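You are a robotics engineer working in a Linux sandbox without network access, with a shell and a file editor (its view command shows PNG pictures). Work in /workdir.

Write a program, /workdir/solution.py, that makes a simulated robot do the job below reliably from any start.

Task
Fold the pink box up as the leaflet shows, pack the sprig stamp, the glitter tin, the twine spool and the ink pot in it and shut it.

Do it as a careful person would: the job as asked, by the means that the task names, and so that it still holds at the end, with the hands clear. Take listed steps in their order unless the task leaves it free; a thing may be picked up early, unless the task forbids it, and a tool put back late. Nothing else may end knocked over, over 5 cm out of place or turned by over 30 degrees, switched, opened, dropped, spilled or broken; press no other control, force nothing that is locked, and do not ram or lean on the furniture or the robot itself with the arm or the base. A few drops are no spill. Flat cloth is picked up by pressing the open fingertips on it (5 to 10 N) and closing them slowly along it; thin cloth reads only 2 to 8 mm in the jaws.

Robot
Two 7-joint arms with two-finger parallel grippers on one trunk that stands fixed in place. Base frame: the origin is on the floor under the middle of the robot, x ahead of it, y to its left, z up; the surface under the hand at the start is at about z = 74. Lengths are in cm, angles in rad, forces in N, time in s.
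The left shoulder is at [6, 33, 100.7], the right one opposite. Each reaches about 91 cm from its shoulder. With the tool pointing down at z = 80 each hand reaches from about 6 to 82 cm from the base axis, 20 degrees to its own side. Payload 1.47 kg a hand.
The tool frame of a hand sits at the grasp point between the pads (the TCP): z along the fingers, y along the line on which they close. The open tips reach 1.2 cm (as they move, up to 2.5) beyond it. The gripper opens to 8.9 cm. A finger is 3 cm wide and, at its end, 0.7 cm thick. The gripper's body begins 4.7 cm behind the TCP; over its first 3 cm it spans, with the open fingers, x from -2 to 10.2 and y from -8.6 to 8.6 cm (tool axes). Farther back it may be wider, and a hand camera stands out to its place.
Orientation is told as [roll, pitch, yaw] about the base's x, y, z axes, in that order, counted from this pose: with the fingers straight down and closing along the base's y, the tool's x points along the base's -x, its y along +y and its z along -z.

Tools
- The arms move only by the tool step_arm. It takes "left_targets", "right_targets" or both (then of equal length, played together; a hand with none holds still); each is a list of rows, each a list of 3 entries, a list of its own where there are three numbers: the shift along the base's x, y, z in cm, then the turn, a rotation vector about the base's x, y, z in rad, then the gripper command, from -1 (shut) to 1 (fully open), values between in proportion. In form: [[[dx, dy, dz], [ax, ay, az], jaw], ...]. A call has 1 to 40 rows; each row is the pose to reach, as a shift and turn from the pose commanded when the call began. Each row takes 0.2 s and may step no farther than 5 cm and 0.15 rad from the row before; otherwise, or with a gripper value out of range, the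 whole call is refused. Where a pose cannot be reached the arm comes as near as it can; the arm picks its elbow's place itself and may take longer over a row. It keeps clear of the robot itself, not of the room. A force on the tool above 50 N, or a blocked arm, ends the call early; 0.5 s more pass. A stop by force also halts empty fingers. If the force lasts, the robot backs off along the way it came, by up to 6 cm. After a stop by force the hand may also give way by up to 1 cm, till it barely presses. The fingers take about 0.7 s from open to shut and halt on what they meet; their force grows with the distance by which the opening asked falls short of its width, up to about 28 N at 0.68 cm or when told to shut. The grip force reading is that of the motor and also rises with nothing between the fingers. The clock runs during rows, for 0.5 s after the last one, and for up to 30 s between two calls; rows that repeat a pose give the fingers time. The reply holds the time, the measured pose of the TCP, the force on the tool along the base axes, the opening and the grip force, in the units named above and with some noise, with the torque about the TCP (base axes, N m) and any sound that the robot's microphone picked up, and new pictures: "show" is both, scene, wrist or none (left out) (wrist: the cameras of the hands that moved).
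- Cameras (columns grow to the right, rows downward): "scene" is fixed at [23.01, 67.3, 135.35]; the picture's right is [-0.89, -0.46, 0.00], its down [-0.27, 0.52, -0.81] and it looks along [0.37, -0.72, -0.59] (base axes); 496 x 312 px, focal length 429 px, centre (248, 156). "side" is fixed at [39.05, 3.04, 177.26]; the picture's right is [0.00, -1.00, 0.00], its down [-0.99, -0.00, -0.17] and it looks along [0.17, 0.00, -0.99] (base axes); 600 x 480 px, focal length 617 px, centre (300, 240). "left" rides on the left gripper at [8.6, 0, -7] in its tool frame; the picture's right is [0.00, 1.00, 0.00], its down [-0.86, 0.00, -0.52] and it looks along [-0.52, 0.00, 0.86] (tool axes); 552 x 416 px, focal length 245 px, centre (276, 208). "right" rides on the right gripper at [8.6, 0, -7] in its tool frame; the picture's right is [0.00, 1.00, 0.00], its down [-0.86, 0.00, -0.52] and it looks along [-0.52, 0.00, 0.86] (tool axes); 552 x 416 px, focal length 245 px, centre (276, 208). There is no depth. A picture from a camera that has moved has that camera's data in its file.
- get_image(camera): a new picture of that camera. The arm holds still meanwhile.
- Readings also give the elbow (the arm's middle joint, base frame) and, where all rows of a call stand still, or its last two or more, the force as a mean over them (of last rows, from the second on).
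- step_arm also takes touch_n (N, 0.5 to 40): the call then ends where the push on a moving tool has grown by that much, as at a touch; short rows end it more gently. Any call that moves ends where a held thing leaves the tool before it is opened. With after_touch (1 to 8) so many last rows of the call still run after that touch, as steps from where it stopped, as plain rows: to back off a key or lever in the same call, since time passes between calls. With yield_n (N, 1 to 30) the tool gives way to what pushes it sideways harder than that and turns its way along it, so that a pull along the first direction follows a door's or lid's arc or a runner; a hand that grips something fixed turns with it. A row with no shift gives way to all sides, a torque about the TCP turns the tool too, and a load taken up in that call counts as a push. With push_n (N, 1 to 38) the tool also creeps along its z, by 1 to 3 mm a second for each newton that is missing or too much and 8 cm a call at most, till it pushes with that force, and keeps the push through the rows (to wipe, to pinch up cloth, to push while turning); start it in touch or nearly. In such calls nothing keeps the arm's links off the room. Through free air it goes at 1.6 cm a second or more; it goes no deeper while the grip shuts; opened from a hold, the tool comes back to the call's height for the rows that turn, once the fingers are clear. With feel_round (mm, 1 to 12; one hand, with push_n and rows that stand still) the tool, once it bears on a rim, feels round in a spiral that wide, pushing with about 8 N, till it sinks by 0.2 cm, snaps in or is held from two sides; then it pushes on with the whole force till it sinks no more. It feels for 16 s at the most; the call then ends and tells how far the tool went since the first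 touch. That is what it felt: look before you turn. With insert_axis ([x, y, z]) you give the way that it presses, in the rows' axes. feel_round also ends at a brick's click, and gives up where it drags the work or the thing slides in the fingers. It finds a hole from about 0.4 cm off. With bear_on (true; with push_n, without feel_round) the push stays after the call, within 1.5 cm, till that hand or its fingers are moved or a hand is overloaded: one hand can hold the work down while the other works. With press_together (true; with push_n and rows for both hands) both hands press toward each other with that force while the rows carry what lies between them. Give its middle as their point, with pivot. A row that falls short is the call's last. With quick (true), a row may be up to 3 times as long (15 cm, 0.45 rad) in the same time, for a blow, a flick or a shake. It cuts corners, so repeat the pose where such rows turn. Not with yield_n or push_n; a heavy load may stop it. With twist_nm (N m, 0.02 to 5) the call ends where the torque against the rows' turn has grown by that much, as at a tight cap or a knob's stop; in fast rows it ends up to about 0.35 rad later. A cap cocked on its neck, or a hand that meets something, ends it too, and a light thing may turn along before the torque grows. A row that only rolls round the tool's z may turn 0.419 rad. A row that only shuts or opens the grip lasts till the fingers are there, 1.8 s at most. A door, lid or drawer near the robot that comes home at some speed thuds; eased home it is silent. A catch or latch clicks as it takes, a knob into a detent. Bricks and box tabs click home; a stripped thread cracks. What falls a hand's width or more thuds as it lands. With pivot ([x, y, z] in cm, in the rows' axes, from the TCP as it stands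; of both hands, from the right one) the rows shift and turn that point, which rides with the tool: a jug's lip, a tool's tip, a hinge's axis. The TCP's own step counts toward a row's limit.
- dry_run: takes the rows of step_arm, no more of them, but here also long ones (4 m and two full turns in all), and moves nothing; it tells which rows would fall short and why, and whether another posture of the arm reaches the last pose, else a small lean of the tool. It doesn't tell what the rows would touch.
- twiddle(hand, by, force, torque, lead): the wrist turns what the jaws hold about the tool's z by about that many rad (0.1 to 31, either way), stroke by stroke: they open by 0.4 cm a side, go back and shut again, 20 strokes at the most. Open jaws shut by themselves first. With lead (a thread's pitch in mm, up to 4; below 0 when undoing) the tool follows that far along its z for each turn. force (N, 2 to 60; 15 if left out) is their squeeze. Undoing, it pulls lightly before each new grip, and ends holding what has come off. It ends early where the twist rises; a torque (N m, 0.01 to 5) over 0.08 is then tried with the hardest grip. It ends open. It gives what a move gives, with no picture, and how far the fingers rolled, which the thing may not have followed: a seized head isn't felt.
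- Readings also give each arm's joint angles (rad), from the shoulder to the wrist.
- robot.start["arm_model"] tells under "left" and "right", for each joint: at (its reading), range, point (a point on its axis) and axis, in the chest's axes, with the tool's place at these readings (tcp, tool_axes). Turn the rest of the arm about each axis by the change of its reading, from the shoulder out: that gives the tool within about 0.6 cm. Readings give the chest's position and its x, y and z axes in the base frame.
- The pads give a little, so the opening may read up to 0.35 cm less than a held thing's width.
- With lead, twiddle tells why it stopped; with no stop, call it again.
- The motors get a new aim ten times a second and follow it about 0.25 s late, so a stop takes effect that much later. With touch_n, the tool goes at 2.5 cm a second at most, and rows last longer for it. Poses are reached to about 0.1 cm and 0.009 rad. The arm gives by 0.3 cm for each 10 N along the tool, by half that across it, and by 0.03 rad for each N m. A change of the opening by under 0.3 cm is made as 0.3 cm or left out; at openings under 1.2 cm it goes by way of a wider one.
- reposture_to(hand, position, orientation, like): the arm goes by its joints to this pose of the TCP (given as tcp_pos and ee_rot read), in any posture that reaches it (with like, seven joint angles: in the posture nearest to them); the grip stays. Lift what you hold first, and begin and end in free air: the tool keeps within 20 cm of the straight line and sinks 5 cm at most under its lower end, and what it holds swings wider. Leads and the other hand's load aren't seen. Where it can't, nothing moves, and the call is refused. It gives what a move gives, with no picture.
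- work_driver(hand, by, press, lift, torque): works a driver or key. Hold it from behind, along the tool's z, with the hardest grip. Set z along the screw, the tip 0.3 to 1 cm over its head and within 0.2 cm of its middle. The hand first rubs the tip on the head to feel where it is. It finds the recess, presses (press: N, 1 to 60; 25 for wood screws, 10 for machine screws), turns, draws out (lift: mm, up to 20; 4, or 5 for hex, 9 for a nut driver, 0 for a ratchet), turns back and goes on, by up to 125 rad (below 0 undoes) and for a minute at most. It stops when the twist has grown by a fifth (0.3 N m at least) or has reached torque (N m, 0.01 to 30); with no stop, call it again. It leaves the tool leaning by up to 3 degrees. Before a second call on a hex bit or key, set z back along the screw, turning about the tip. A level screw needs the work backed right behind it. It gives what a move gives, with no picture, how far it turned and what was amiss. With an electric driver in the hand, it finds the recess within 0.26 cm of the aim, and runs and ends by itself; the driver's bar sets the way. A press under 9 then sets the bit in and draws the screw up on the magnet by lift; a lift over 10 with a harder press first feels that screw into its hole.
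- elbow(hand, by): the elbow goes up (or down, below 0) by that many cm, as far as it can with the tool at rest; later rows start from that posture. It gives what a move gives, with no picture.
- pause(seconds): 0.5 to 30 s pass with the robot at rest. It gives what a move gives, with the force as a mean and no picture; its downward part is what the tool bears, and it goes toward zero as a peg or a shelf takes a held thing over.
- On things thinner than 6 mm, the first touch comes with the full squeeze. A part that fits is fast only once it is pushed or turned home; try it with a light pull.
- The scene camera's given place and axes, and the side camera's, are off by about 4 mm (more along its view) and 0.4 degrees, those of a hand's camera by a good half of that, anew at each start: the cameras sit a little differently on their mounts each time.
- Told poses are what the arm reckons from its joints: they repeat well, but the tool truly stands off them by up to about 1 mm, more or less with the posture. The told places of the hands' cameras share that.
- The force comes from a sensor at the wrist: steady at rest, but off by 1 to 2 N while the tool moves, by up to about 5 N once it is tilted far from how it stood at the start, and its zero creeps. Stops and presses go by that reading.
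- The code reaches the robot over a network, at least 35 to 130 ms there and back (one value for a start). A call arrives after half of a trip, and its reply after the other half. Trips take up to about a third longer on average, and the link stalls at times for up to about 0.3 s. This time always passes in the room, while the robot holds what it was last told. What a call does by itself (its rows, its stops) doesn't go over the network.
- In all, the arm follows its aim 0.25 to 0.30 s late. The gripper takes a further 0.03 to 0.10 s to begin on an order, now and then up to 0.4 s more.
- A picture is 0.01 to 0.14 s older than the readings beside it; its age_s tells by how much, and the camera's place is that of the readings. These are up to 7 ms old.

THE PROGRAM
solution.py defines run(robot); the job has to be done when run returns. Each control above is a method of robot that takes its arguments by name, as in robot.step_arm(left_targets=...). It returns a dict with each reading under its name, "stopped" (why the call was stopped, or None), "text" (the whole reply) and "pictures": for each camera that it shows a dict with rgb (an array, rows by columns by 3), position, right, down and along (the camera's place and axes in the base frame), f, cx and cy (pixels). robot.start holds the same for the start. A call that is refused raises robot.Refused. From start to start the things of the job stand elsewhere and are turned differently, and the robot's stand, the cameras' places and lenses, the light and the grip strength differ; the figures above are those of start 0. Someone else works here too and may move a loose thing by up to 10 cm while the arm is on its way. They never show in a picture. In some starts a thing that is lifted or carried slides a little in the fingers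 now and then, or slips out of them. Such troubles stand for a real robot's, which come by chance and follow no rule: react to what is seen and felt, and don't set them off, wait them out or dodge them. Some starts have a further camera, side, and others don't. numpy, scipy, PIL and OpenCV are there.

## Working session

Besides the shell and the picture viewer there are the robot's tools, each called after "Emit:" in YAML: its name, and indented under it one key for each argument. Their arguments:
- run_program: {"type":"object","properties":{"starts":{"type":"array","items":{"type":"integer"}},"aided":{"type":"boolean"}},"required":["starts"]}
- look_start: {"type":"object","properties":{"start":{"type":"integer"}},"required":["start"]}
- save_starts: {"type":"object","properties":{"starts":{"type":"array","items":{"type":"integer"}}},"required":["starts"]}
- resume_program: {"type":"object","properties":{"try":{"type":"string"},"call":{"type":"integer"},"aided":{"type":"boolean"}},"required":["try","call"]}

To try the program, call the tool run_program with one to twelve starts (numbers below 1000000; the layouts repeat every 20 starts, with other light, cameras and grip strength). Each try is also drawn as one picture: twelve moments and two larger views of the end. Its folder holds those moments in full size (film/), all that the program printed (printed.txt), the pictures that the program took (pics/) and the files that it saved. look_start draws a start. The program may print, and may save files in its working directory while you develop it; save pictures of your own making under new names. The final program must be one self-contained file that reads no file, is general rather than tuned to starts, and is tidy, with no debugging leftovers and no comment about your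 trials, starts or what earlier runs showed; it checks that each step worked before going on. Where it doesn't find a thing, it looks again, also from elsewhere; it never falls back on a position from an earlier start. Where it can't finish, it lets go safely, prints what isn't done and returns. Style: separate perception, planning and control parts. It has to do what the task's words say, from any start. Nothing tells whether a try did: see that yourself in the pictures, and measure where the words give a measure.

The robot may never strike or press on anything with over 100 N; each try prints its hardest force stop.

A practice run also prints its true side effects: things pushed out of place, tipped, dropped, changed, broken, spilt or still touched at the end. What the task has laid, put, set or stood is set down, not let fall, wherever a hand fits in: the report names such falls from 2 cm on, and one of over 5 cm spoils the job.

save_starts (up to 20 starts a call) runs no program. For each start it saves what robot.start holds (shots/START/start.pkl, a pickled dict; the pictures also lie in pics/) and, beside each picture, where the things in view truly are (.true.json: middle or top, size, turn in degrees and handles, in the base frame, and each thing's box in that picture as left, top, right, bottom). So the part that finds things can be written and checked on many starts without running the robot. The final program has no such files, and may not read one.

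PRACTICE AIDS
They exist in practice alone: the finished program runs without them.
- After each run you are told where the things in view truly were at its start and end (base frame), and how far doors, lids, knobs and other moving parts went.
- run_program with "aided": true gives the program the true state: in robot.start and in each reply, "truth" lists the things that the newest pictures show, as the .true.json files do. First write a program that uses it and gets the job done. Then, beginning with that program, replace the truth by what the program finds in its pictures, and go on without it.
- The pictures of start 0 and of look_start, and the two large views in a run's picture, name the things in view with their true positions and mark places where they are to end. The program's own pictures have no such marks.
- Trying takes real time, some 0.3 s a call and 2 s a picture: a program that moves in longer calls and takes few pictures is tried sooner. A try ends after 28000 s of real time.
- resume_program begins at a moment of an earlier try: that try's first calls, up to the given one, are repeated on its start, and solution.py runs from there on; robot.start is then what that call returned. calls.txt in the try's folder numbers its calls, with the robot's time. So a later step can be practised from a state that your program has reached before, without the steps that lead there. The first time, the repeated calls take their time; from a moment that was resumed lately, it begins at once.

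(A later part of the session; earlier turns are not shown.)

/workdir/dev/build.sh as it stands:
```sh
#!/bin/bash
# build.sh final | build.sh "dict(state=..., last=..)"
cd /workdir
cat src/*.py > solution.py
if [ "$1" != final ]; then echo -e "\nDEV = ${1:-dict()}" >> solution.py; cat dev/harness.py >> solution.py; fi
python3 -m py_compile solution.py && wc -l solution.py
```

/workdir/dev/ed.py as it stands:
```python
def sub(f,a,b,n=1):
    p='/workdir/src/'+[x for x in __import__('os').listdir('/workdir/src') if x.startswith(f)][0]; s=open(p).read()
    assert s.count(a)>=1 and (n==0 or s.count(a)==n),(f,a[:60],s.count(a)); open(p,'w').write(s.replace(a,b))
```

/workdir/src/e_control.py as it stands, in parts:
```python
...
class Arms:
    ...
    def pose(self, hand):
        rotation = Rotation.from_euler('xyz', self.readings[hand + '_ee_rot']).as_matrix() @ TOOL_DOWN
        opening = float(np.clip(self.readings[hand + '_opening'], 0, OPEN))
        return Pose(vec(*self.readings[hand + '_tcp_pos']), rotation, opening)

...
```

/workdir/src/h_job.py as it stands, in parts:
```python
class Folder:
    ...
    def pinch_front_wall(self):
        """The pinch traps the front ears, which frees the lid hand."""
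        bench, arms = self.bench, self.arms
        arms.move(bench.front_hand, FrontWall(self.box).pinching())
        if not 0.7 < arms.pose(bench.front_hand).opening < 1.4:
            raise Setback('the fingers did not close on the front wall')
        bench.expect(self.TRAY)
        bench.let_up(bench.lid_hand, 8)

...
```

```bash
cd /workdir; cat src/d_folding.py
```

```text
# ======================================================================================
# Planning: the folds
# ======================================================================================

TO_LID, TO_FRONT, TO_ROBOT, AWAY = (0, 1), (0, -1), (-1, 0), (1, 0)
INWARD = {'near': AWAY, 'far': TO_ROBOT}
FRONT_CHAIN = ('front wall', 'wall top', 'inner wall')
WALL_V, WALL_TOP = -7.82, 4.85


def tool(box, tip, lean=0.0, toward=TO_LID, camera=AWAY, opening=0.0, pad=None, load=None):
    """A hand pose told in the box frame.

    The tool points down and leans `toward` a direction. `tip` is the middle between the finger tips
    or, with `pad`, the pad's edge on the finger whose pad faces that way. `load` is the force that
    the work is expected to put on the tool. The wrist has the most play with the camera turned away
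    from the robot.
    """
    z = box.axes @ vec(toward[0] * sin(lean), toward[1] * sin(lean), -cos(lean))
    y = unit(np.cross(z, box.axes @ vec(*camera, 0)))
    position = box.to_world(tip) - z * tip_reach(opening)
    if pad is not None:
        position = position + y * np.sign(y @ box.axes @ vec(*pad, 0)) * opening / 2
    return Pose(position, np.stack([np.cross(y, z), y, z], 1), opening,
                None if load is None else box.axes @ vec(*load))


def dwell(path, rows=2):
    return path + path[-1:] * rows


def pressing(box, spot, level, force, gaps=(3.0, 1.5, 0.7, 0.3, 0.1), **how):
    """Shut fingers land slowly on a spot at a level, and end in a push with the force."""
    level += 0.3 * sin(how.get('lean', 0))
    pushes = np.linspace(0, force, int(force / 3) + 2)[1:]
    return ([tool(box, (*spot, level + gap), **how) for gap in gaps]
            + dwell([tool(box, (*spot, level), load=(0, 0, push), **how) for push in pushes]))


def easing_off(pose, height):
    """From where a pressing hand truly is: unload first, so that nothing is dragged, then rise."""
    return [pose, pose, shifted(pose, 0.5 * UP), shifted(pose, height * UP)]


def dragging(box, goal, v, toward):
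    """One of the two hands that press on the blank and slide it: a finger grips better than the table."""
    landings = [pressing(stage, (0, v), CARD, 8, gaps=(9.0, 3.0, 1.5, 0.7, 0.3, 0.1), lean=12, toward=toward)
                for stage in [box] + slide_stages(box, goal)]
    return landings[0] + dwell([landing[-1] for landing in landings[1:]])


class Leaf:
    """Paths for the pad of one open finger against the free edge of a panel whose crease is on the table."""
    STAND_OFF = 0.6

    def __init__(self, box, hinge, outward, length, camera=AWAY, opening=OPEN, seen_from=-3.5, overlap=0.9):
        self.box, self.hinge, self.outward, self.length = box, vec(*hinge), vec(*outward), length
        self.camera, self.opening, self.seen_from, self.overlap = camera, opening, seen_from, overlap

    def pad(self, out, z, lean=2.5, press=0.0):
        return tool(self.box, (*(self.hinge + self.outward * out), z), lean, -self.outward, self.camera,
                    self.opening, -self.outward, (0, 0, press))

    def viewpoint(self):
        return self.pad(self.opening / 2 + self.seen_from, 9.0)

    def beside(self, *heights):
        return [self.pad(self.length + self.STAND_OFF, z) for z in heights]

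    def landing(self):
        return self.beside(2.0, 1.0, 0.5, 0.2) + [self.pad(self.length + self.STAND_OFF, 0.03, press=4)] * 3

    def lifting(self, floor, top, squeeze, curl):
        """The tip slides along the table into the card's edge; the pad's friction then takes it up.

        `curl` is how much the card's chord shortens on the way.
        """
        radius = self.length - squeeze
        path = dwell([self.pad(out, floor, press=2.5)
                      for out in (self.length + 0.3, self.length + 0.05, self.length - squeeze / 2, radius)], 4)
        for angle in (1, 3, 8, 14, 20, 27, (27 + top) / 2, top):
            r = radius - curl * (angle / top) ** 2
            path.append(self.pad(r * cos(angle) + 0.1 * sin(angle), floor + r * sin(angle)))
        return dwell(path)

    def against(self, angle, lean=None):
        lean = np.interp(angle, (90, 140), (2.5, 19.5)) if lean is None else lean
        if angle <= 90:
            z = max(0.3, self.length * sin(angle) - self.overlap)
            return self.pad(self.length * cos(angle) + HALF * sin(angle), z, lean)
        r = self.length - 1.0
        return self.pad(r * cos(angle) + HALF * sin(angle), HALF + r * sin(angle) - HALF * cos(angle), lean)

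    def folding(self, end):
        return dwell(self.beside(3.0, 1.0, 0.4) + [self.against(angle) for angle in [*range(10, int(end), 10), end]])

    def leaving(self, end):
        if end < 130:
            return [self.against(angle) for angle in (95, 80, 65, 50)] + self.beside(3.0, 8.0)
        return ([self.against(angle, 20) for angle in (140, 125, 110, 95)]
                + [self.pad(1.5, self.length + 0.3, 15), self.pad(1.5, 9.0, 10)])


def ear_leaf(box, side, end):
    u, sign, length = (10.9, -1, 5.68) if end == 'front' else (11.95, 1, 5.18)
    return Leaf(box, (SIDES[side] * u, sign * 7.82), (0, sign), length, INWARD[side])


def lid_leaf(box, name):
    if name == 'flap':
        return Leaf(box, (0, 27.97), TO_LID, 3.7, AWAY, 4.0, seen_from=7.5, overlap=1.5)
    s = SIDES[name.split()[0]]
    return Leaf(box, (s * 8.2, 23.8), (s, 0), 3.7, TO_LID, 5.0, overlap=1.4)


class Side:
    """A side is raised by pushing on the outer edge of its upright front ear."""

    def __init__(self, box, name):
        self.box, self.s = box, SIDES[name]
        self.start = box[name + ' side'] if box[name + ' side'] > 30 else 0.0
        self.along = 4.7 if self.start and name == 'far' else 3.2

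    def at(self, angle, out=4.35, along=None, push=0.0):
        radial, normal = vec(self.s * cos(angle), 0, sin(angle)), vec(-self.s * sin(angle), 0, cos(angle))
        tip = vec(self.s * 8.65, WALL_V, HALF) + radial * out + normal * (along or self.along)
        return tool(self.box, tip, 12, TO_LID, TO_LID, OPEN, (-self.s, 0), radial * push)

    def viewpoint(self):
        return shifted(self.at(self.start, 5.1 + self.start / 40), 4.5 * UP)

    def raising(self):
        start, force = self.start, 3.0 if self.start else 5.0
        approach = [self.at(start, 6.0), self.at(start, 5.0)] if start else [self.at(0, 5.1), self.at(0, 4.6)]
        return dwell([self.viewpoint()] + approach + [
            self.at(angle, 4.25, push=force * min(1, 0.2 + (angle - start) / 40))
            for angle in [start, start + 4, *np.arange(start + 10, 88, 10), 90, 91]])

    def leaving(self):
        return [self.at(angle) for angle in (85, 75, 65, 55, 48)] + [self.at(48, 5.5), self.at(60, 8.0)]


def on_back_ears(box, roll, z, force=0.0):
    """Open fingers over the two back ears: the near one is on its ear, the far one is rolled up."""
    return tool(box, (-4.8 + 0.7 * cos(roll), 7.82, z + 0.7 * sin(roll)), roll, (1, 0), TO_LID, 8.2, (1, 0),
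                (0, 0, force))


def taking_near_side(box):
    stages = [(6, 0), (5, 0), (4.4, 0), (4.0, 0), (3.8, 0), (3.6, 3), (3.6, 6), (3.6, 6), (3.4, 10), (3.3, 10)]
    return dwell([on_back_ears(box, 14, z, force) for z, force in stages])


def taking_both_sides(box):
    stages = [(11, 10), (8, 10), (5, 10), (3, 10), (2, 12), (1, 15), (0, 20)]
    return dwell([on_back_ears(box, roll, 3.2, force) for roll, force in stages])


def finger_depth(lean, facing, corners):
    """How far the finger's (sideways, upward) corners stand out from its tip against a face's normal."""
    sideways, upward = vec(cos(lean), sin(lean)), vec(-sin(lean), cos(lean))
    return max(-(a * sideways + b * upward) @ facing for a, b in corners)


ONE_FINGER = ((0, 0), (0.7, 0), (1.37, 0.85))
SHUT_FINGERS = ONE_FINGER + tuple((-a, b) for a, b in ONE_FINGER)


def chain(*angles):
    return dict(zip(FRONT_CHAIN, map(float, angles)))


class FrontWall:
    """Paths in the (v, z) plane that roll the front wall, the wall top and the inner wall in."""

    def __init__(self, box):
        self.box = box
        self.leaf = Leaf(box, (0, -8.15), TO_FRONT, 9.5)
        self.angles = [max(0.0, box[name]) for name in FRONT_CHAIN]
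        self.edge_height = self.on_inner_wall(self.angles, 4.3)[1]
        self.curl = self.angles[1] + self.angles[2]

    @staticmethod
    def on_inner_wall(angles, along, lean=0.0, corners=None):
        """A point of the inner wall or, with a finger's corners, the tip that touches its outer face there."""
        turned = np.cumsum(angles)
        point = vec(-8.15, HALF) + vec(4.5, 0.68, along) @ np.stack([-cos(turned), sin(turned)], 1)
        facing = vec(-sin(turned[2]), -cos(turned[2]))
        return point + facing * (HALF + finger_depth(lean, facing, corners)) if corners else point

    def viewpoint(self):
        return tool(self.box, (0, -14.0, 12.0), 16, opening=OPEN)

    def coaxing(self, angles):
        """The pad, just under the free edge, bends the three creases until the front wall keeps a slope."""
        path = []
        for angle in angles:
            turned = 2.4 * angle
            v, z = self.on_inner_wall((angle, 0.8 * angle, 0.6 * angle), 4.3 if turned <= 90 else 3.3)
            out = -8.15 - v + HALF * sin(turned) - 0.3 * max(0, 1 - turned / 90)
            path.append(self.leaf.pad(out, max(0.3, z - (turned <= 90))))
        return path

    def coaxing_up(self):
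        return dwell([self.leaf.pad(10.3, z) for z in (5.0, 1.0, 0.4)]
                     + self.coaxing((0, 3, 6, 10, 14, 18, 22, 26, 30, 35, 40)))

    def coaxing_off(self):
        return self.coaxing((30, 22)) + [self.leaf.pad(10.3, 4.5), self.leaf.pad(11.5, 9.0)]

    def shut_on(self, angles):
        turned = sum(angles)
        lean = np.interp(turned, (150, 200, 240), (15, 12, 0))
        if turned < 70:
            v, z = self.on_inner_wall(angles, 4.3) + (-0.85 - HALF * sin(turned), -2.0)
        else:
            v, z = self.on_inner_wall(angles, np.interp(turned, (90, 180, 270), (2.7, 3.1, 3.9)), lean, SHUT_FINGERS)
        return tool(self.box, (0, v, max(z, 0.25)), lean)

    def rolling(self):
        """Shut fingers push the chain over and down into the tray, which sets its three creases."""
        wall, top, inner = self.angles
        strained = vec(min(1.5 * top + 12, 91), min(1.3 * inner + 9, 60))
        stages = [(angle, *(vec(top, inner) + (strained - (top, inner)) * np.clip((angle - wall) / 25, 0, 1)))
                  for angle in np.arange(wall - 7, 91, 7)]
        stages += [(91, angle, strained[1]) for angle in np.arange(strained[0], 91, 12)]
        stages += [(91, 91, angle) for angle in (*np.arange(strained[1], 70, 11), 74, 78, 82)]
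        path = [self.shut_on(stage) for stage in stages]
        outside = shifted(path[0], self.box.axes @ (0, -3, 0))
        return dwell([at_height(outside, 12)] * 4 + [outside] + path)

    def rolling_off(self):
        return [self.shut_on((91, 91, 78)), tool(self.box, (0, -4, 2)), tool(self.box, (0, -4, 8), 10),
                tool(self.box, (0, -10, 11), 10)]

    def _inner_pad(self, point, lean, opening):
        return tool(self.box, (4.5, *point), lean, TO_LID, AWAY, opening, TO_FRONT)

    def pinching(self):
        """The outer finger stands the front wall up; the inner one then draws the inner wall down to it."""
        def pushing(angle, opening=6.2):
            point = vec(-8.15, HALF) + 3.3 * vec(-cos(angle), sin(angle)) - HALF * vec(sin(angle), cos(angle))
            return self._inner_pad(point + opening * vec(cos(25), sin(25)), 25, opening)

        angles = np.linspace(np.clip(self.angles[0] - 10, 15, 75), 90, 7)
        path = [pushing(angle, opening) for angle, opening in zip(angles, np.linspace(8.4, 6.2, 7))]
        outside = shifted(path[0], self.box.axes @ (0, -1.8, 0))
        path = [shifted(outside, 8 * UP)] * 3 + [outside] + dwell(path)
        path += [pushing(90, opening) for opening in (5.6, 5.0, 4.4, 4.4)]
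        for angle in (50, 56, 62, 62, 68, 74, 79, 79, 79):
            lean = min(25, 0.33 * (166 - 2 * angle))
            point = self.on_inner_wall((90, angle, angle), np.interp(angle, (50, 80), (3.1, 3.2)), lean, ONE_FINGER)
            path.append(self._inner_pad(point, lean, (point[0] + 8.3) / cos(lean)))
        for opening in (2.0, 1.6, 1.25, 0.6):
            path += [self._inner_pad((max(opening, 1) - 8.3, 1.6), 0, max(opening, 1))._replace(opening=opening)] * 4
        return path

    def astride(self, opening, z=1.6):
        return tool(self.box, (4.5, WALL_V, z), opening=max(opening, 1))._replace(opening=opening)

    def locking(self):
        """The other hand leans in beside the pinch and presses on the wall top."""
        return pressing(self.box, (-6.0, -7.55), WALL_TOP + 0.1, 30, gaps=(5.0, 2.0, 0.9, 0.5, 0.2), lean=35,
                        toward=(sin(40), -cos(40)), camera=TO_FRONT)

    def helping_to_lock(self):
        return [self.astride(0, 8)] * 5 + pressing(self.box, (4.5, WALL_V), WALL_TOP + 0.1, 25)


def on_front_wall(box, opening, z=1.8, rock=0.0):
    """Fingers astride the finished front wall, with the tray rocked about its back crease."""
    dv, dz = WALL_V - 8.17, z - HALF
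    tip = (0, 8.17 + dv * cos(rock) + dz * sin(rock), HALF - dv * sin(rock) + dz * cos(rock))
    return tool(box, tip, rock, TO_FRONT, opening=1.0)._replace(opening=opening)


def wedge(box, tip, lean=45.0, load=None, camera=AWAY, opening=OPEN):
    """The open hand leans in from beyond the lid; the tip is that of its lower finger."""
    return tool(box, tip, lean, TO_FRONT, camera, opening, TO_FRONT, load)


def prying(box, name):
    """For a wing or the flap: the way under it while the lid floats, the way up and the way out."""
    if name == 'flap':
        def at(out, z, lean=45, opening=OPEN):
            return wedge(box, (0, 27.97 + out, z), lean, opening=opening)

        def arc(*angles):
            return [at(2.7 * cos(a) + HALF, 2.7 * sin(a), np.interp(a, (35, 65), (45, 35)),
                       np.interp(a, (55, 85), (OPEN, 5.5))) for a in angles]

        return ([at(6, 8), at(6, 2), at(6, 0.8), at(2.3, 0.8)], arc(*range(35, 116, 8)),
                arc(95, 75, 55) + [at(2.8, 1.4, 35), at(4.5, 1.2, 35), at(4.5, 6, 35)])

    def at(out, z, v=24.3):
        side = name.split()[0]
        return wedge(box, (SIDES[side] * (9.75 + out), v, z), camera=INWARD[side])

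    return ([at(2.5, 8, 29), at(2.5, 2, 29), at(2.5, 0.8, 29), at(2.5, 0.8)],
            [at(3.1 * cos(a) + HALF, 3.1 * sin(a) - 1.4) for a in (50, 58, 66, 74, 82)],
            [at(2.8, 0.9), at(4.3, 1.2), at(4.3, 6, 28)])


def on_lid(back, lid, along, off=HALF):
    """The (v, z) of a point that lies off the lid's outer face, for angles of the back wall and the lid."""
    turned = back + lid
    return (vec(8.17, HALF) + 4.5 * vec(cos(back), sin(back)) + along * vec(cos(turned), sin(turned))
            + off * vec(sin(turned), -cos(turned)))


def under_lid(box, back, along=13.6):
    return wedge(box, (0, *on_lid(back, 0, along)))


class Closing:
    """Poses that shut the box. `slope` is the lid's angle above the level, once the back wall stands."""
    GUARD_LEAN = 52

    def __init__(self, box):
        self.box = box

    def guard(self, v, z):
        """The front hand on or before the front wall, leaning clear of the flap."""
        return tool(self.box, (0, v, z), self.GUARD_LEAN)

    def holding(self, force):
        return pressing(self.box, (0, -7.2), WALL_TOP + HALF, force, lean=self.GUARD_LEAN)

    def swinging(self):
        """The lid hand's way from behind the lid to where it caps the back wall.

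        A lid whose crease is still stiff takes the back wall up with it; a creased one does not.
        """
        if self.box['lid'] < 20:
            path = [self.behind_lid(angle, 0) for angle in range(30, 91, 5)]
            path += dwell([self.behind_lid(90, angle) for angle in range(5, 31, 5)]) + [self.cap(48, 1.4)]
        else:
            path = [self.behind_lid(30, 0)] + [shifted(self.cap(48), self.box.axes @ (0, gap, -min(gap / 4, 1)))
                                               for gap in np.arange(12, 1, -1.0)]
        return dwell(path + [self.cap(43, 0.8)])

    def behind_lid(self, back, lid, along=13.5, lean=55):
        """The upper finger's outer face on the lid."""
        facing = vec(-sin(back + lid), -cos(back + lid))
        point = on_lid(back, lid, along, HALF + finger_depth(lean, facing, ONE_FINGER))
        return wedge(self.box, (0, *(point + OPEN * vec(cos(lean), -sin(lean)))), lean)

    def cap(self, slope, gap=0.0, force=0.0):
        """The lower finger behind the back wall, the upper one on the lid."""
        corner = on_lid(90, 0, 0, 0)
        tip = vec(corner[0] + HALF + gap, 3.3)
        rise = (corner - tip) @ vec(sin(slope), cos(slope)) - 0.1
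        return wedge(self.box, (0, *tip), slope + np.degrees(np.arcsin(rise / OPEN)), (0, force, 0))

    def on_flap(self, slope, flap, along=None, lean=25, force=0.0):
        """Shut fingers on the flap's outer face, and always above the front wall."""
        crease, turned = on_lid(88, 92 - slope, 15.3, 0), 180 - slope + flap
        direction = vec(cos(turned), sin(turned))
        along = min(along or np.interp(flap, (45, 99), (3.5, 2.8)), (5.75 - crease[1]) / min(direction[1], -0.01))
        tip = crease + along * direction + HALF * vec(sin(turned), -cos(turned)) - 0.7 * vec(cos(lean), sin(lean))
        return tool(self.box, (0, *tip), lean, load=(0, -force, 0))


SLOTS = {'sprig stamp': (3.5, 2.9), 'glitter tin': (-3.7, 2.9), 'ink pot': (3.6, -2.8), 'twine spool': (-3.6, -2.8)}


def in_tray(box, item):
    u, v, _ = box.to_box(item.position)
    return abs(u) < 8.5 and abs(v) < 8.0


def free_slot(box, item, others):
    """The item's own slot or, where another item lies there, the roomiest one."""
    def room(slot):
        return min([np.linalg.norm(box.to_box(other.position)[:2] - slot) for other in others] + [5.0])

    return max([SLOTS[item.name], *SLOTS.values()], key=room)


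def packing_place(box, room):
    """Far enough from the table's edge that items can be carried round the lid over the table."""
    square = work_place(box, room)
    return square.having({'x': max(square['x'], min(room.edge + 20, room.leaflet.origin[0] - 13))})
```

```bash
cd /workdir; cat src/e_control.py src/f_bench.py src/g_items.py
```

```text
# ======================================================================================
# Control
# ======================================================================================

class Setback(Exception):
    """A step did not go as planned; it may be tried again."""


class Arms:
    """Moves the hands along paths of absolute poses and keeps the readings."""
    JOINT_STIFFNESS = vec(1250, 1200, 750, 810)
    EASY_POSTURE = [0.2, -0.3, 0.0, 2.0, 0.0, 1.6, -2.8]

    def __init__(self, robot):
        self.robot = robot
        self.model = robot.start['arm_model']
        self.readings = robot.start
        self.sounds = ''
        self.aim = {hand: self.pose(hand) for hand in HANDS}

    def pose(self, hand):
        rotation = Rotation.from_euler('xyz', self.readings[hand + '_ee_rot']).as_matrix() @ TOOL_DOWN
        opening = float(np.clip(self.readings[hand + '_opening'], 0, OPEN))
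        return Pose(vec(*self.readings[hand + '_tcp_pos']), rotation, opening)

    def force(self, hand):
        return vec(*self.readings[hand + '_wrist_force'])

    def shoulder(self, hand):
        return vec(*self.readings['chest position']) + self.model[hand]['point'][0]

    def give(self, hand):
        """How far the tool yields for each newton on it, from the springiness of the first four joints."""
        model, matrix, shift, joints = self.model[hand], np.eye(3), np.zeros(3), []
        for point, axis, zero, angle in zip(model['point'], model['axis'], model['at'],
                                            self.readings[hand + '_joint angles']):
            point, axis = matrix @ point + shift, unit(matrix @ axis)
            joints.append((point, axis))
            turn = spin(axis * (angle - zero))
            matrix, shift = turn @ matrix, turn @ (shift - point) + point
        tcp = matrix @ model['tcp'] + shift
        jacobian = np.array([np.cross(axis, tcp - point) for point, axis in joints[:4]]).T
        return jacobian * (0.01 / self.JOINT_STIFFNESS) @ jacobian.T + 0.025 * np.eye(3)

    def strain(self, hand):
        """The force on the tool as told by how far it stands off its aim; it has no drift."""
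        return np.linalg.solve(self.give(hand), self.pose(hand).position - self.aim[hand].position)

    def _note(self, reply):
        self.readings = reply
        self.sounds += ' '.join(re.findall(r'heard:.*', reply['text']))

    def _rows(self, paths):
        """Paths of equal length in steps that are allowed; an expected load is met by aiming into it."""
        rows, last = {hand: [] for hand in paths}, {hand: self.aim[hand] for hand in paths}
        give = {hand: self.give(hand) for hand in paths}
        for index in range(max(map(len, paths.values()), default=0)):
            goals = {hand: path[min(index, len(path) - 1)] for hand, path in paths.items()}
            goals = {hand: goal if goal.load is None else shifted(goal, -give[hand] @ goal.load)
                     for hand, goal in goals.items()}
            turns = {hand: turn_between(last[hand].rotation, goals[hand].rotation) for hand in paths}
            shifts = {hand: goals[hand].position - last[hand].position for hand in paths}
            count = 1 + int(max(max(np.linalg.norm(shifts[hand]) / 4.5, np.linalg.norm(turns[hand]) / 0.145)
                                for hand in paths))
            for hand in paths:
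                rows[hand] += [Pose(last[hand].position + shifts[hand] * t, spin(turns[hand] * t) @ last[hand].rotation,
                                    goals[hand].opening) for t in np.arange(1, count + 1) / count]
            last = goals
        return rows

    def _targets(self, rows):
        return {hand + '_targets': [[(pose.position - self.aim[hand].position).tolist(),
                                     turn_between(self.aim[hand].rotation, pose.rotation).tolist(),
                                     float(np.clip(pose.opening / 4.445 - 1, -1, 1))] for pose in poses]
                for hand, poses in rows.items()}

    def move_both(self, paths, touch=None, holding=False):
        """Plays the paths together. Returns whether they ended at a touch, where one is asked for.

        A row that is out of reach is skipped. So is a stop for a card edge that slides off the fingers.
        """
        rows, hitches = self._rows(paths), 0
        while any(rows.values()):
            part = {hand: poses[:40] for hand, poses in rows.items()}
            self._note(self.robot.step_arm(**self._targets(part), **({'touch_n': touch} if touch else {})))
            reason, before = self.readings['stopped'], dict(self.aim)
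            short = dict(re.findall(r'(left|right) hand out of reach.*?row (\d+)', self.readings['text']))
            row = re.search(r'row (\d+)', reason or '')
            done = min(map(int, [*short.values(), *(row.groups() if row else ()), *map(len, part.values())]))
            self.aim.update({hand: poses[done - 1] for hand, poses in part.items()})
            for hand in HANDS if reason else short:
                self.aim[hand] = self.pose(hand)._replace(opening=self.aim[hand].opening)
            if reason and touch and 'as much as was asked' in reason:
                return True
            hitches += bool(reason or short)
            if hitches > 10 or (reason and (holding or 'left the tool' not in reason)):
                raise Setback(reason or 'a hand does not reach that far')
            if reason:
                rows = {hand: rows[hand][done - 1:] if hand in rows else [before[hand]] for hand in HANDS}
            else:
                rows = {hand: poses[done:] for hand, poses in rows.items()}
            rows = self._rows(rows)
        return False

    def move(self, hand, path, **options):
        return self.move_both({hand: path}, **options)

    def glide(self, paths, holding=False):
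        """A move through free air: the hands have to arrive, and their aim is trued to the readings."""
        self.move_both({hand: path + path[-1:] for hand, path in paths.items()}, holding=holding)
        for hand, path in paths.items():
            pose, goal = self.pose(hand), path[-1]
            off = np.linalg.norm(pose.position - goal.position)
            twisted = np.linalg.norm(turn_between(goal.rotation, pose.rotation))
            if off > 0.15 or twisted > 0.015:
                self.aim[hand] = pose._replace(opening=goal.opening)
            if off > 2.0 or twisted > 0.25:
                raise Setback(f'the {hand} hand fell short by {off:.1f} cm and {twisted:.2f} rad')

    def bear_down(self, hand, force):
        """Adds to a downward push what it lacks of the force."""
        for _ in range(3):
            missing = force - self.force(hand)[2]
            if missing > 3:
                self.move(hand, [self.aim[hand]._replace(load=UP * min(missing, 12))] * 3)

    def reaches(self, hand, path, skips=0):
        """Whether the arm can follow a path from where it is to its end, but for so many rows."""
        coarse = path[:-1][::1 + len(path) // 36] + path[-1:]
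        short = re.search(r'short: row ([\d, ]+)', self.robot.dry_run(**self._targets({hand: coarse}))['text'])
        rows = re.findall(r'\d+', short.group(1)) if short else []
        return len(rows) <= skips and str(len(coarse)) not in rows

    def is_wound(self, hand):
        return np.abs(np.subtract(self.readings[hand + '_joint angles'], self.EASY_POSTURE)).max() > 0.5

    def unwind(self, hand, goal):
        """High over the table: goes to a pose by the joints, which ends in an easy posture."""
        angles = Rotation.from_matrix(goal.rotation @ TOOL_DOWN).as_euler('xyz')
        self._note(self.robot.elbow(hand=hand, by=10))
        with suppress(self.robot.Refused):
            self._note(self.robot.reposture_to(hand=hand, position=goal.position.tolist(),
                                               orientation=angles.tolist(), like=self.EASY_POSTURE))
        self.aim[hand] = self.pose(hand)

    def wait(self, seconds):
        self._note(self.robot.pause(seconds=seconds))


class Eyes:
    """Takes pictures and turns them into views."""

    def __init__(self, robot, arms):
        self.robot, self.arms = robot, arms
        self.cameras = {name: Camera() for name in robot.start['pictures']}

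    def view(self, name):
        picture = self.robot.get_image(camera=name)['pictures'][name]
        return View(picture, self.cameras[name], self.arms.pose(name) if name in HANDS else None,
                    [self.arms.pose(hand) for hand in HANDS if hand != name])


class Bench:
    """What is known about the table, and the moves and looks that all steps share."""
    SEARCH_POSES = [(52, 36, 34, 15, 0), (44, 16, 34, 0, -8), (56, 22, 30, 35, -10)]

    def __init__(self, robot):
        self.arms = Arms(robot)
        self.eyes = Eyes(robot, self.arms)
        self.room = None
        self.box = Box({'x': 0.0, 'y': 0.0, 'yaw': 90.0})
        self.items = []
        self.packed = False

    @property
    def front_hand(self):
        return 'right' if sin(self.box['yaw']) > 0 else 'left'

    @property
    def lid_hand(self):
        return 'left' if sin(self.box['yaw']) > 0 else 'right'

    def obstacles(self, without=None):
        return Obstacles(self.room, self.box, [item for item in self.items if item is not without])

    def way_to(self, hand, goal):
        start = self.arms.aim[hand]
        if self.room:
            return travel_path(hand, start, goal, self.obstacles())
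        return through(hand, [start, at_height(start, 32), goal])

    def is_resting(self, hand):
        return np.linalg.norm(self.arms.aim[hand].position - rest_pose(hand).position) < 1

    def travel(self, hand, goal):
        """Goes to a pose through free air; by way of the resting place if the arm's posture calls for it."""
        if not (self.is_resting(hand) or self.arms.reaches(hand, self.way_to(hand, goal), skips=3)):
            self.rest(hand)
        self.arms.glide({hand: self.way_to(hand, goal)})

    def rest(self, *hands):
        """An arm that cannot turn its hand to the resting pose rises straight up and goes on by its joints."""
        arms = self.arms
        ways = {hand: self.way_to(hand, rest_pose(hand)) for hand in hands if not self.is_resting(hand)}
        stuck = [hand for hand, way in ways.items() if not arms.reaches(hand, way, skips=3)]
        ways.update({hand: [at_height(arms.aim[hand], 33)] for hand in stuck})
        arms.move_both({hand: dwell(way, 1) for hand, way in ways.items()})
        for hand in ways:
            if arms.pose(hand).position[2] > TABLE_Z + 25 and (hand in stuck or arms.is_wound(hand)):
                arms.unwind(hand, rest_pose(hand))
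        arms.glide({hand: [rest_pose(hand)] for hand in stuck})

    def overviews(self):
        """Yields a growing list of views: from the resting hands, then from elsewhere."""
        self.rest(*HANDS)
        views = [self.eyes.view(hand) for hand in HANDS]
        yield views
        for x, y, height, yaw, pitch in self.SEARCH_POSES:
            for hand, s in HANDS.items():
                goal = Pose(vec(x, s * y, TABLE_Z + height), orientation(s * yaw, pitch), OPEN)
                self.arms.glide({hand: between(hand, self.arms.aim[hand], goal)})
                views = views + [self.eyes.view(hand)]
                self.rest(hand)
            yield views
        yield views + [self.eyes.view(name) for name in self.eyes.cameras if name not in HANDS]

    def survey(self, *choices):
        """Finds the table, the box and the items afresh. Each list of choices names creases to measure."""
        spreads = {'x': 2.0, 'y': 2.0, 'yaw': 6.0, **{name: 12.0 for options in choices for name in options[0]}}
        missing = 'the table or the leaflet'
        for views in self.overviews():
            self.room = self.room or find_room(views)
            if not self.room:
                continue
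            finder, missing = BoxFinder(views, self.room), 'the box'
            box = finder.by_area(self.box, spreads, choices)
            if finder.agreement(box) < 0.93:
                guesses = [box.moved(0, -3), box.moved(0, 3), finder.anywhere(self.box)]
                box = max([box] + [finder.by_area(guess, spreads, choices) for guess in guesses], key=finder.agreement)
            fit = finder.by_edges(box, box, spreads)
            if fit.agreement < 0.75:
                continue
            self.box, missing = Box(fit.box.values), 'an item'
            if self.packed:
                return
            self.items = find_items(views, self.room)
            if len(self.items) == len(ITEMS):
                return
        raise Setback(missing + ' is not to be seen')

    def look(self, hand, *choices, drift=0.5):
        """Trues the box's place by a hand's camera, and measures the creases that the choices name."""
        creases = [name for options in choices for name in options[0]]
        spreads = {'x': drift, 'y': drift, 'yaw': 3 * drift, **dict.fromkeys(creases, 10.0)}
        finder = BoxFinder([self.eyes.view(hand)], self.room)
        rough = finder.by_area(self.box, spreads, choices)
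        fit = finder.by_edges(rough, self.box.having({name: rough[name] for name in creases}), spreads)
        if fit.agreement < 0.75 or np.linalg.norm(fit.box.origin - self.box.origin) > 2.5:
            raise Setback('the box is not where it was')
        self.box = fit.box
        return fit

    def expect(self, creases):
        self.box = self.box.having(creases)

    def let_up(self, hand, height=6.0):
        self.arms.move(hand, easing_off(self.arms.pose(hand)._replace(opening=self.arms.aim[hand].opening), height))

    def calibrate(self):
        """Finds how the hand cameras sit on their mounts, from views of the flat blank from several sides."""
        views = []
        for hand, s in HANDS.items():
            for x, y, height, yaw, pitch in ((-6, 10, 20, 0, 15), (-2, 2, 16, 90, 20), (-8, 8, 14, 170, 12)):
                goal = Pose(vec(self.box['x'] + x, s * y, TABLE_Z + height), orientation(s * yaw, pitch), OPEN)
                self.travel(hand, goal)
                views.append(self.eyes.view(hand))
            self.rest(hand)
        finder, cameras = BoxFinder(views, self.room), [self.eyes.cameras[hand] for hand in HANDS]
        fit = finder.by_edges(self.box, self.box, {'x': 1.0, 'y': 1.0, 'yaw': 3.0}, cameras)
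        if min(BoxFinder([view], self.room).agreement(fit.box) for view in views) < 0.85:
            for camera in cameras:
                camera.mount = np.zeros(6)
            raise Setback('the views of the blank disagree')
        self.box = fit.box


class Carrier:
    """Picks the items up and sets them down."""
    CARRY_HEIGHT, OVER_WALL = 2.9, 5.6

    def __init__(self, bench):
        self.bench, self.arms = bench, bench.arms
        self.held = None
        self.way_back = []

    def choose_grasp(self, item):
        """A hand and a grasp that reach the item; the hand on its side is asked first."""
        bench = self.bench
        obstacles = bench.obstacles(without=item)
        for hand in sorted(HANDS, key=lambda each: -HANDS[each] * item.position[1]):
            bench.rest(*(other for other in HANDS if other != hand))
            for grasp in grasp_choices(hand, item, self.arms.shoulder(hand), obstacles)[:40]:
                way = travel_path(hand, self.arms.aim[hand], grasp_pose(grasp, item.position, 2.4, 6), obstacles)
                if self.arms.reaches(hand, way + [grasp_pose(grasp, item.position + vec(1, 0, 0), 2.4)]):
                    return hand, grasp
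        raise Setback(f'no grasp reaches the {item.name}')

    def pick(self, item):
        """Takes an item after a last look from above it. Returns the hand, the item as then seen, and the grasp."""
        bench, arms = self.bench, self.arms
        hand, grasp = self.choose_grasp(item)
        bench.travel(hand, grasp_pose(grasp, item.position, OPEN, 6))
        seen = [other for other in find_items([bench.eyes.view(hand)], bench.room)
                if np.linalg.norm(other.position - item.position) < 2.5]
        if not seen:
            raise Setback(f'the {item.name} is not where it was')
        bench.items = [other for other in bench.items if other is not item]
        if not ITEMS[item.name].round:
            grasp = grasp._replace(yaw=grasp.yaw + wrap(seen[0].yaw - item.yaw, 90))
        item = item._replace(position=seen[0].position, yaw=seen[0].yaw)
        arms.glide({hand: [grasp_pose(grasp, item.position, 2.4, height) for height in (6, 6, 4, 2.8)]})
        if arms.move(hand, [grasp_pose(grasp, item.position, 2.4)], touch=8):
            raise Setback(f'the fingers met something at the {item.name}')
        arms.move(hand, [grasp_pose(grasp, item.position, slack) for slack in (1.2, 0.4, -1.2, -1.2, -1.2)])
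        if abs(arms.pose(hand).opening - grasp.width + 0.15) > 0.7:
            arms.move(hand, [grasp_pose(grasp, item.position, 2.4)] * 3)
            raise Setback(f'the fingers did not close on the {item.name}')
        self.held, self.way_back = hand, []
        self.carry(hand, [grasp_pose(grasp, item.position, -1.2, height) for height in (0.8, self.CARRY_HEIGHT)])
        return hand, item, grasp

    def carry(self, hand, path):
        width = self.arms.pose(hand).opening
        self.arms.glide({hand: path}, holding=True)
        if self.arms.pose(hand).opening < width - 0.8:
            raise Setback('the item has slipped out')

    def set_down(self, hand, grasp, place, slack):
        """Lowers the held item until it bears on what is under it, and lets go."""
        arms = self.arms
        arms.move(hand, [grasp_pose(grasp, place, -1.2, -0.3)], touch=3, holding=True)
        height = arms.pose(hand).position[2] - grasp_pose(grasp, place).position[2]
        if height > 1.5:
            self.carry(hand, [grasp_pose(grasp, place, -1.2, height + 1)])
            raise Setback('the item met something on its way down')
        height = max(height, 0.0)
        arms.move(hand, [grasp_pose(grasp, place, slack, height)] * 3)
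        self.held = None
        arms.glide({hand: [grasp_pose(grasp, place, slack, height + up) for up in (1.5, 4, 7)]})

    def park(self, hand, item, grasp, goal):
        """Sets the held item down at a free place that is out of the work's way."""
        bench = self.bench
        for place in parking_places(hand, item, bench.items, bench.room, bench.box, goal)[:40:2]:
            for turn in (0, 30, 60, -30):
                turned = grasp._replace(yaw=grasp.yaw + turn * HANDS[hand])
                down = grasp_pose(turned, place, 2.0)
                way = carry_path(hand, self.arms.aim[hand], grasp_pose(turned, place, -1.2, self.CARRY_HEIGHT),
                                 bench.obstacles())
                if bench.obstacles().clearance([down]) > 1 and self.arms.reaches(hand, way + [down]):
                    self.carry(hand, way)
                    self.set_down(hand, turned, place, 2.0)
                    bench.items.append(item._replace(position=place, yaw=item.yaw + turn * HANDS[hand]))
                    return
        raise Setback(f'there is no free place for the {item.name}')

    def clear_for(self, goal):
        """Parks the items that lie where the box is to go or the hands have to work."""
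        bench = self.bench
        for item in sorted(bench.items, key=lambda each: -abs(each.position[1])):
            if is_in_the_way(item, bench.box, goal):
                self.park(*self.pick(item), goal)

    def stow(self, hand, item, grasp):
        """Takes the held item low to the tray's side, then over the wall to its slot."""
        bench = self.bench
        front = hand == bench.front_hand
        bench.look(bench.lid_hand if front else bench.front_hand, sweep('back wall', 88, 24), drift=1.0)
        box = bench.box
        u, v = free_slot(box, item, bench.items)
        grasp = grasp._replace(yaw=box['yaw'] + 180 * front)
        gate = box.to_world((u, -14, 0) if front else (-16, min(v, 0), 0))
        self.carry(hand, carry_path(hand, self.arms.aim[hand], grasp_pose(grasp, gate, -1.2, self.CARRY_HEIGHT),
                                    bench.obstacles()))
        bench.look(bench.lid_hand if front else bench.front_hand, drift=0.3)
        slot = bench.box.to_world((u, v, CARD))
        corners = [self.arms.aim[hand], grasp_pose(grasp, gate, -1.2, self.OVER_WALL),
                   grasp_pose(grasp, slot, -1.2, self.OVER_WALL - CARD)]
        if not self.arms.reaches(hand, through(hand, corners) + [grasp_pose(grasp, slot)]):
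            raise Setback(f'the {hand} hand does not reach into the tray')
        self.way_back = corners[::-1]
        self.carry(hand, through(hand, corners))
        self.set_down(hand, grasp, slot, 0.9)

    def pack(self):
        """Packs items until all four are seen in the tray. One that needs a tilted hand is fetched first."""
        bench = self.bench
        for _ in range(3 * len(ITEMS)):
            bench.survey(sweep('back wall', 88, 24))
            loose = [item for item in bench.items if not in_tray(bench.box, item)]
            if not loose:
                bench.packed = True
                return
            item = min(loose, key=lambda each: np.linalg.norm(each.position - bench.box.origin))
            hand, item, grasp = self.pick(item)
            if grasp.tilt:
                self.park(hand, item, grasp, bench.box)
            else:
                self.stow(hand, item, grasp)
        raise Setback('the items do not stay in the tray')

    def let_go(self):
        """Takes a held item back out of the tray, and sets it down on the table under it."""
        hand, self.held = self.held, None
        if hand and self.arms.pose(hand).opening > 2.9:
            if self.way_back:
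                self.arms.move(hand, self.way_back)
            pose = self.arms.aim[hand]
            self.arms.move(hand, [shifted(pose, UP * (TABLE_Z + 2.2 - pose.position[2]))], touch=3)
            self.arms.move(hand, [self.arms.aim[hand]._replace(opening=self.arms.pose(hand).opening + 1)] * 3)
```

```bash
cd /workdir; python3 - <<'E'
exec(open('/workdir/dev/ed.py').read())
sub('h', "if not 0.7 < arms.pose(bench.front_hand).opening < 1.4:", "if not 0.7 < arms.pose(bench.front_hand).opening < 2.2:")
E
cat dev/harness.py; dev/build.sh "dict(retries=4)"
```

```text
# ---------------- development harness (not part of the final program) ----------------
import pickle, os, json, traceback, time
np.set_printoptions(precision=2, suppress=True, linewidth=200)
_log = open('log.txt', 'a'); _print = print
def print(*a, **k):
    _print(*a, **k, file=_log, flush=True)
    if DEV.get('loud') or not str(a[0]).startswith(('  ', '==')): _print(*a, **k)
class Spy:
    def __init__(s, r, n0=0):
        s.r = r; s.start = dict(r.start); s.Refused = r.Refused; s.n = n0; s.truth = {}; s.fresh = {}; s.k = 0; s.t = 0; s.tries = 0
        if 'arm_model' not in s.start: s.start['arm_model'] = pickle.load(open('/workdir/shots/1/start.pkl', 'rb'))['arm_model']; s.start['pictures'] = dict.fromkeys(('left', 'right', 'scene'))
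        for t in r.start.get('truth') or []: s.truth[t['name']] = t
    def __getattr__(s, name):
        if name.startswith('__') or name == 'r': raise AttributeError(name)
        f = getattr(s.r, name)
        def call(**k):
            try: rep = f(**k)
            except s.Refused as e: s.n += 1; print(f'   [{s.n}] {name} REFUSED', str(e)[:200]); raise
            s.n += 1; s.t = rep.get('time_s', s.t)
            if name == 'get_image':
                for t in rep.get('truth') or []: s.truth[t['name']] = t; s.fresh[t['name']] = t
                s.pic = rep['pictures'][k['camera']]
            ex = ' | '.join(l for l in rep['text'].split('\n') if not l.startswith(('time_s', 'left_', 'right_', 'chest', 'truth', 'left joints', 'right joints')) and 'as much as was asked' not in l and not l.startswith('stops so far'))
            if name == 'dry_run':
                if DEV.get('dry'): print('   dry:', ex[:260])
            elif name == 'reposture_to': print(f'   [{s.n}] reposture', k['hand'], np.array(rep[k['hand'] + '_joint angles']), ex[:100])
            elif name != 'get_image' and ex.strip(): print(f'   [{s.n}] {ex[:260]}')
            return rep
        return call
def short(n): return n.replace('near ', 'N').replace('far ', 'F').replace('front ear', 'fe').replace('back ear', 'be').replace(' ', '_')
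def true_angles(spy, box):
    out = {}
    for n, t in spy.fresh.items():
        if 'now' in t and n.startswith('pink box'):
            k = n[9:].replace('lid wing', 'wing').replace('lid flap', 'flap')
            if k.split()[0] in ('left', 'right'): k = ('far ' if box.to_box(t['pivot'])[0] > 0 else 'near ') + k.split(' ', 1)[1]
            out[k] = t['now']
    return out
def compare(spy, box, names=()):
    t = spy.truth.get('pink box'); s = ''
    if t and 'pink box' in spy.fresh: s = f"err uv {box.to_box(t['centre'])[:2] * -1} yaw {wrap(box['yaw'] - 90 - t['yaw']):.1f}"
    A = true_angles(spy, box)
    s += ' ' + ' '.join(f"{short(n)}={box[n]:.0f}/" + (f'{A[n]:.0f}' if n in A else '?') for n in PANELS if n in names or (n in A and abs(A[n] - box[n]) > 6))
    return s
def install(spy):
    def keep(box, k0):
        for k in range(k0 + 1, spy.k + 1): pickle.dump((box.values, box.handed), open(f'f{k:03d}.pkl', 'wb'))
    oview, olook, osurvey, ocal, opick = Eyes.view, Bench.look, Bench.survey, Bench.calibrate, Carrier.pick
    def view(self, name):
        v = oview(self, name); spy.k += 1
        if DEV.get('keep', True):
            with open(f'v{spy.k:03d}.pkl', 'wb') as f: pickle.dump(dict(name=name, pic={**spy.pic, 'rgb': np.asarray(spy.pic['rgb'], np.uint8)}, rd={k: x for k, x in self.arms.readings.items() if k not in ('pictures', 'text', 'truth')}, truth=dict(spy.fresh), n=spy.n, **state(spy.job)), f)
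        return v
    def look(self, hands, *a, **k):
        creases = [n for o in a for n in o[0]]
        spy.fresh = {}; k0 = spy.k
        try: fit = olook(self, hands, *a, **k)
        except Setback as e: print(f'  look v{spy.k} FAILED', e, compare(spy, self.box, creases or ())); raise
        print(f'  look v{spy.k} c{spy.n} {"F" if hands == self.front_hand else "L"} ag {fit.agreement:.2f} sd {max(fit.spread["x"], fit.spread["y"]):.2f}', compare(spy, self.box, creases or ()), *(f'±{fit.spread[n]:.0f}' for n in creases or ()))
        keep(self.box, k0); return fit
    def survey(self, *a, **k):
        creases = [n for o in a for n in o[0]]
        spy.fresh = {}; k0 = spy.k; r = osurvey(self, *a, **k); keep(self.box, k0)
        def e(i):
            t = spy.truth.get(i.name); return f'{i.name.split()[1][:3]}{i.position[:2].round()}' + (f'e{np.linalg.norm(i.position[:2] - t["centre"][:2]):.1f}' if t else '') + f'/{i.score:.2f}'
        print(f'  survey v{spy.k} box {self.box.origin[:2].round(1)} {self.box["yaw"]:.1f}', compare(spy, self.box, creases or ()), *(map(e, self.items) if spy.step in (0, 5) else ())); return r
    def calibrate(self):
        spy.fresh = {}; k0 = spy.k; ocal(self); keep(self.box, k0); print(f'  calib v{spy.k}', compare(spy, self.box), *(self.eyes.cameras[h].mount for h in HANDS), 'edge %.1f ends %.0f %.0f' % self.room[:3], self.room.leaflet.origin[:2])
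    def pick(self, item):
        hand, i, g = opick(self, item); t = spy.truth.get(i.name)
        print(f'  pick v{spy.k} {hand} {i.name} {i.position[:2]} yaw {g.yaw:.0f} tilt {g.tilt:.0f} w {self.arms.pose(hand).opening:.2f}', t and i.position[:2] - t['centre'][:2]); return hand, i, g
    Eyes.view, Bench.look, Bench.survey, Bench.calibrate, Carrier.pick = view, look, survey, calibrate, pick
def state(job):
    b = job.bench
    return dict(room=b.room and (b.room[:3], b.room.leaflet.origin, b.room.leaflet.axes), box=(b.box.values, b.box.handed), items=[tuple(i) for i in b.items],
                cams={n: (c.mount, c.white) for n, c in b.eyes.cameras.items()}, packed=b.packed, sounds=b.arms.sounds, aim={h: tuple(p) for h, p in b.arms.aim.items()})
def restore(job, S):
    b = job.bench
    if S['room']:
        lf = Leaflet(0, 0, 0); lf.origin, lf.axes = S['room'][1:]; b.room = Room(*S['room'][0], lf)
    b.box = Box(*S['box']); b.items = [Item(*i) for i in S['items']]
    for n, (m, w) in S['cams'].items(): c = b.eyes.cameras.setdefault(n, Camera()); c.mount, c.white = m, w
    b.packed = S['packed']; b.arms.sounds = S['sounds']; b.arms.aim = {h: Pose(*p) for h, p in S['aim'].items()}
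def run(robot):
    S = DEV.get('state') and pickle.load(open(DEV['state'], 'rb'))
    spy = Spy(robot, S['n'] if S else 0); job = spy.job = Job(spy); install(spy); steps = Job.steps
    if S: restore(job, S)
    if S and 'index' not in S:
        job.bench.box = Box(*pickle.load(open(DEV['state'][:-8] + 'f' + DEV['state'][-7:], 'rb'))); spy.step = -1
    if DEV.get('snippet'):
        try: exec(open(DEV['snippet']).read(), dict(globals(), job=job, spy=spy, bench=job.bench, arms=job.bench.arms, folder=job.folder, F=job.bench.front_hand, L=job.bench.lid_hand))
        except Exception: print(traceback.format_exc()[-900:])
        if 'then' not in DEV: return
    first = DEV.get('then', S['index'] if S and 'index' in S else 0)
    def wrapped(self):
        def wrap_step(i, title, f):
            def g():
                if not os.path.exists(f's{i}.pkl'):
                    job.bench.arms.wait(0.5); pickle.dump(dict(index=i, n=spy.n, **state(job)), open(f's{i}.pkl', 'wb'))
                spy.tries += 1
                if i > DEV.get('last', 99) or spy.tries > i - first + 1 + DEV.get('retries', 99): raise SystemExit
                spy.step = i; print(f'== {i} {title} (call {spy.n}, t {spy.t:.0f})'); return f()
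            return g
        return [(t, wrap_step(i, t, f), *rest) for i, (t, f, *rest) in enumerate(steps(self))][first:]
    Job.steps = wrapped
    try: job.run()
    except SystemExit: pass
    except Exception: print(traceback.format_exc()[-900:])
    print(f'end call {spy.n} t {spy.t:.0f} views {spy.k}')
def peek(spy, job, tag='', cam=None):
    b = job.bench; a = b.arms; spy.fresh = {}; spy.get_image(camera=cam or b.front_hand); A = true_angles(spy, b.box); t = spy.fresh.get('pink box')
    def hand(h): p = a.pose(h); return f"{b.box.to_box(p.position + p.rotation[:, 2] * tip_reach(p.opening))} w{p.opening:.2f} f{(a.force(h) @ b.box.axes).round(0)}"
    print(tag, 'F', hand(b.front_hand), 'L', hand(b.lid_hand), ' '.join(f'{short(n)}={A[n]:.0f}' for n in PANELS if n in A and any(k in n for k in DEV.get('show', ('',)))), t and b.box.to_box(t['centre'])[:2])
2208 solution.py
```

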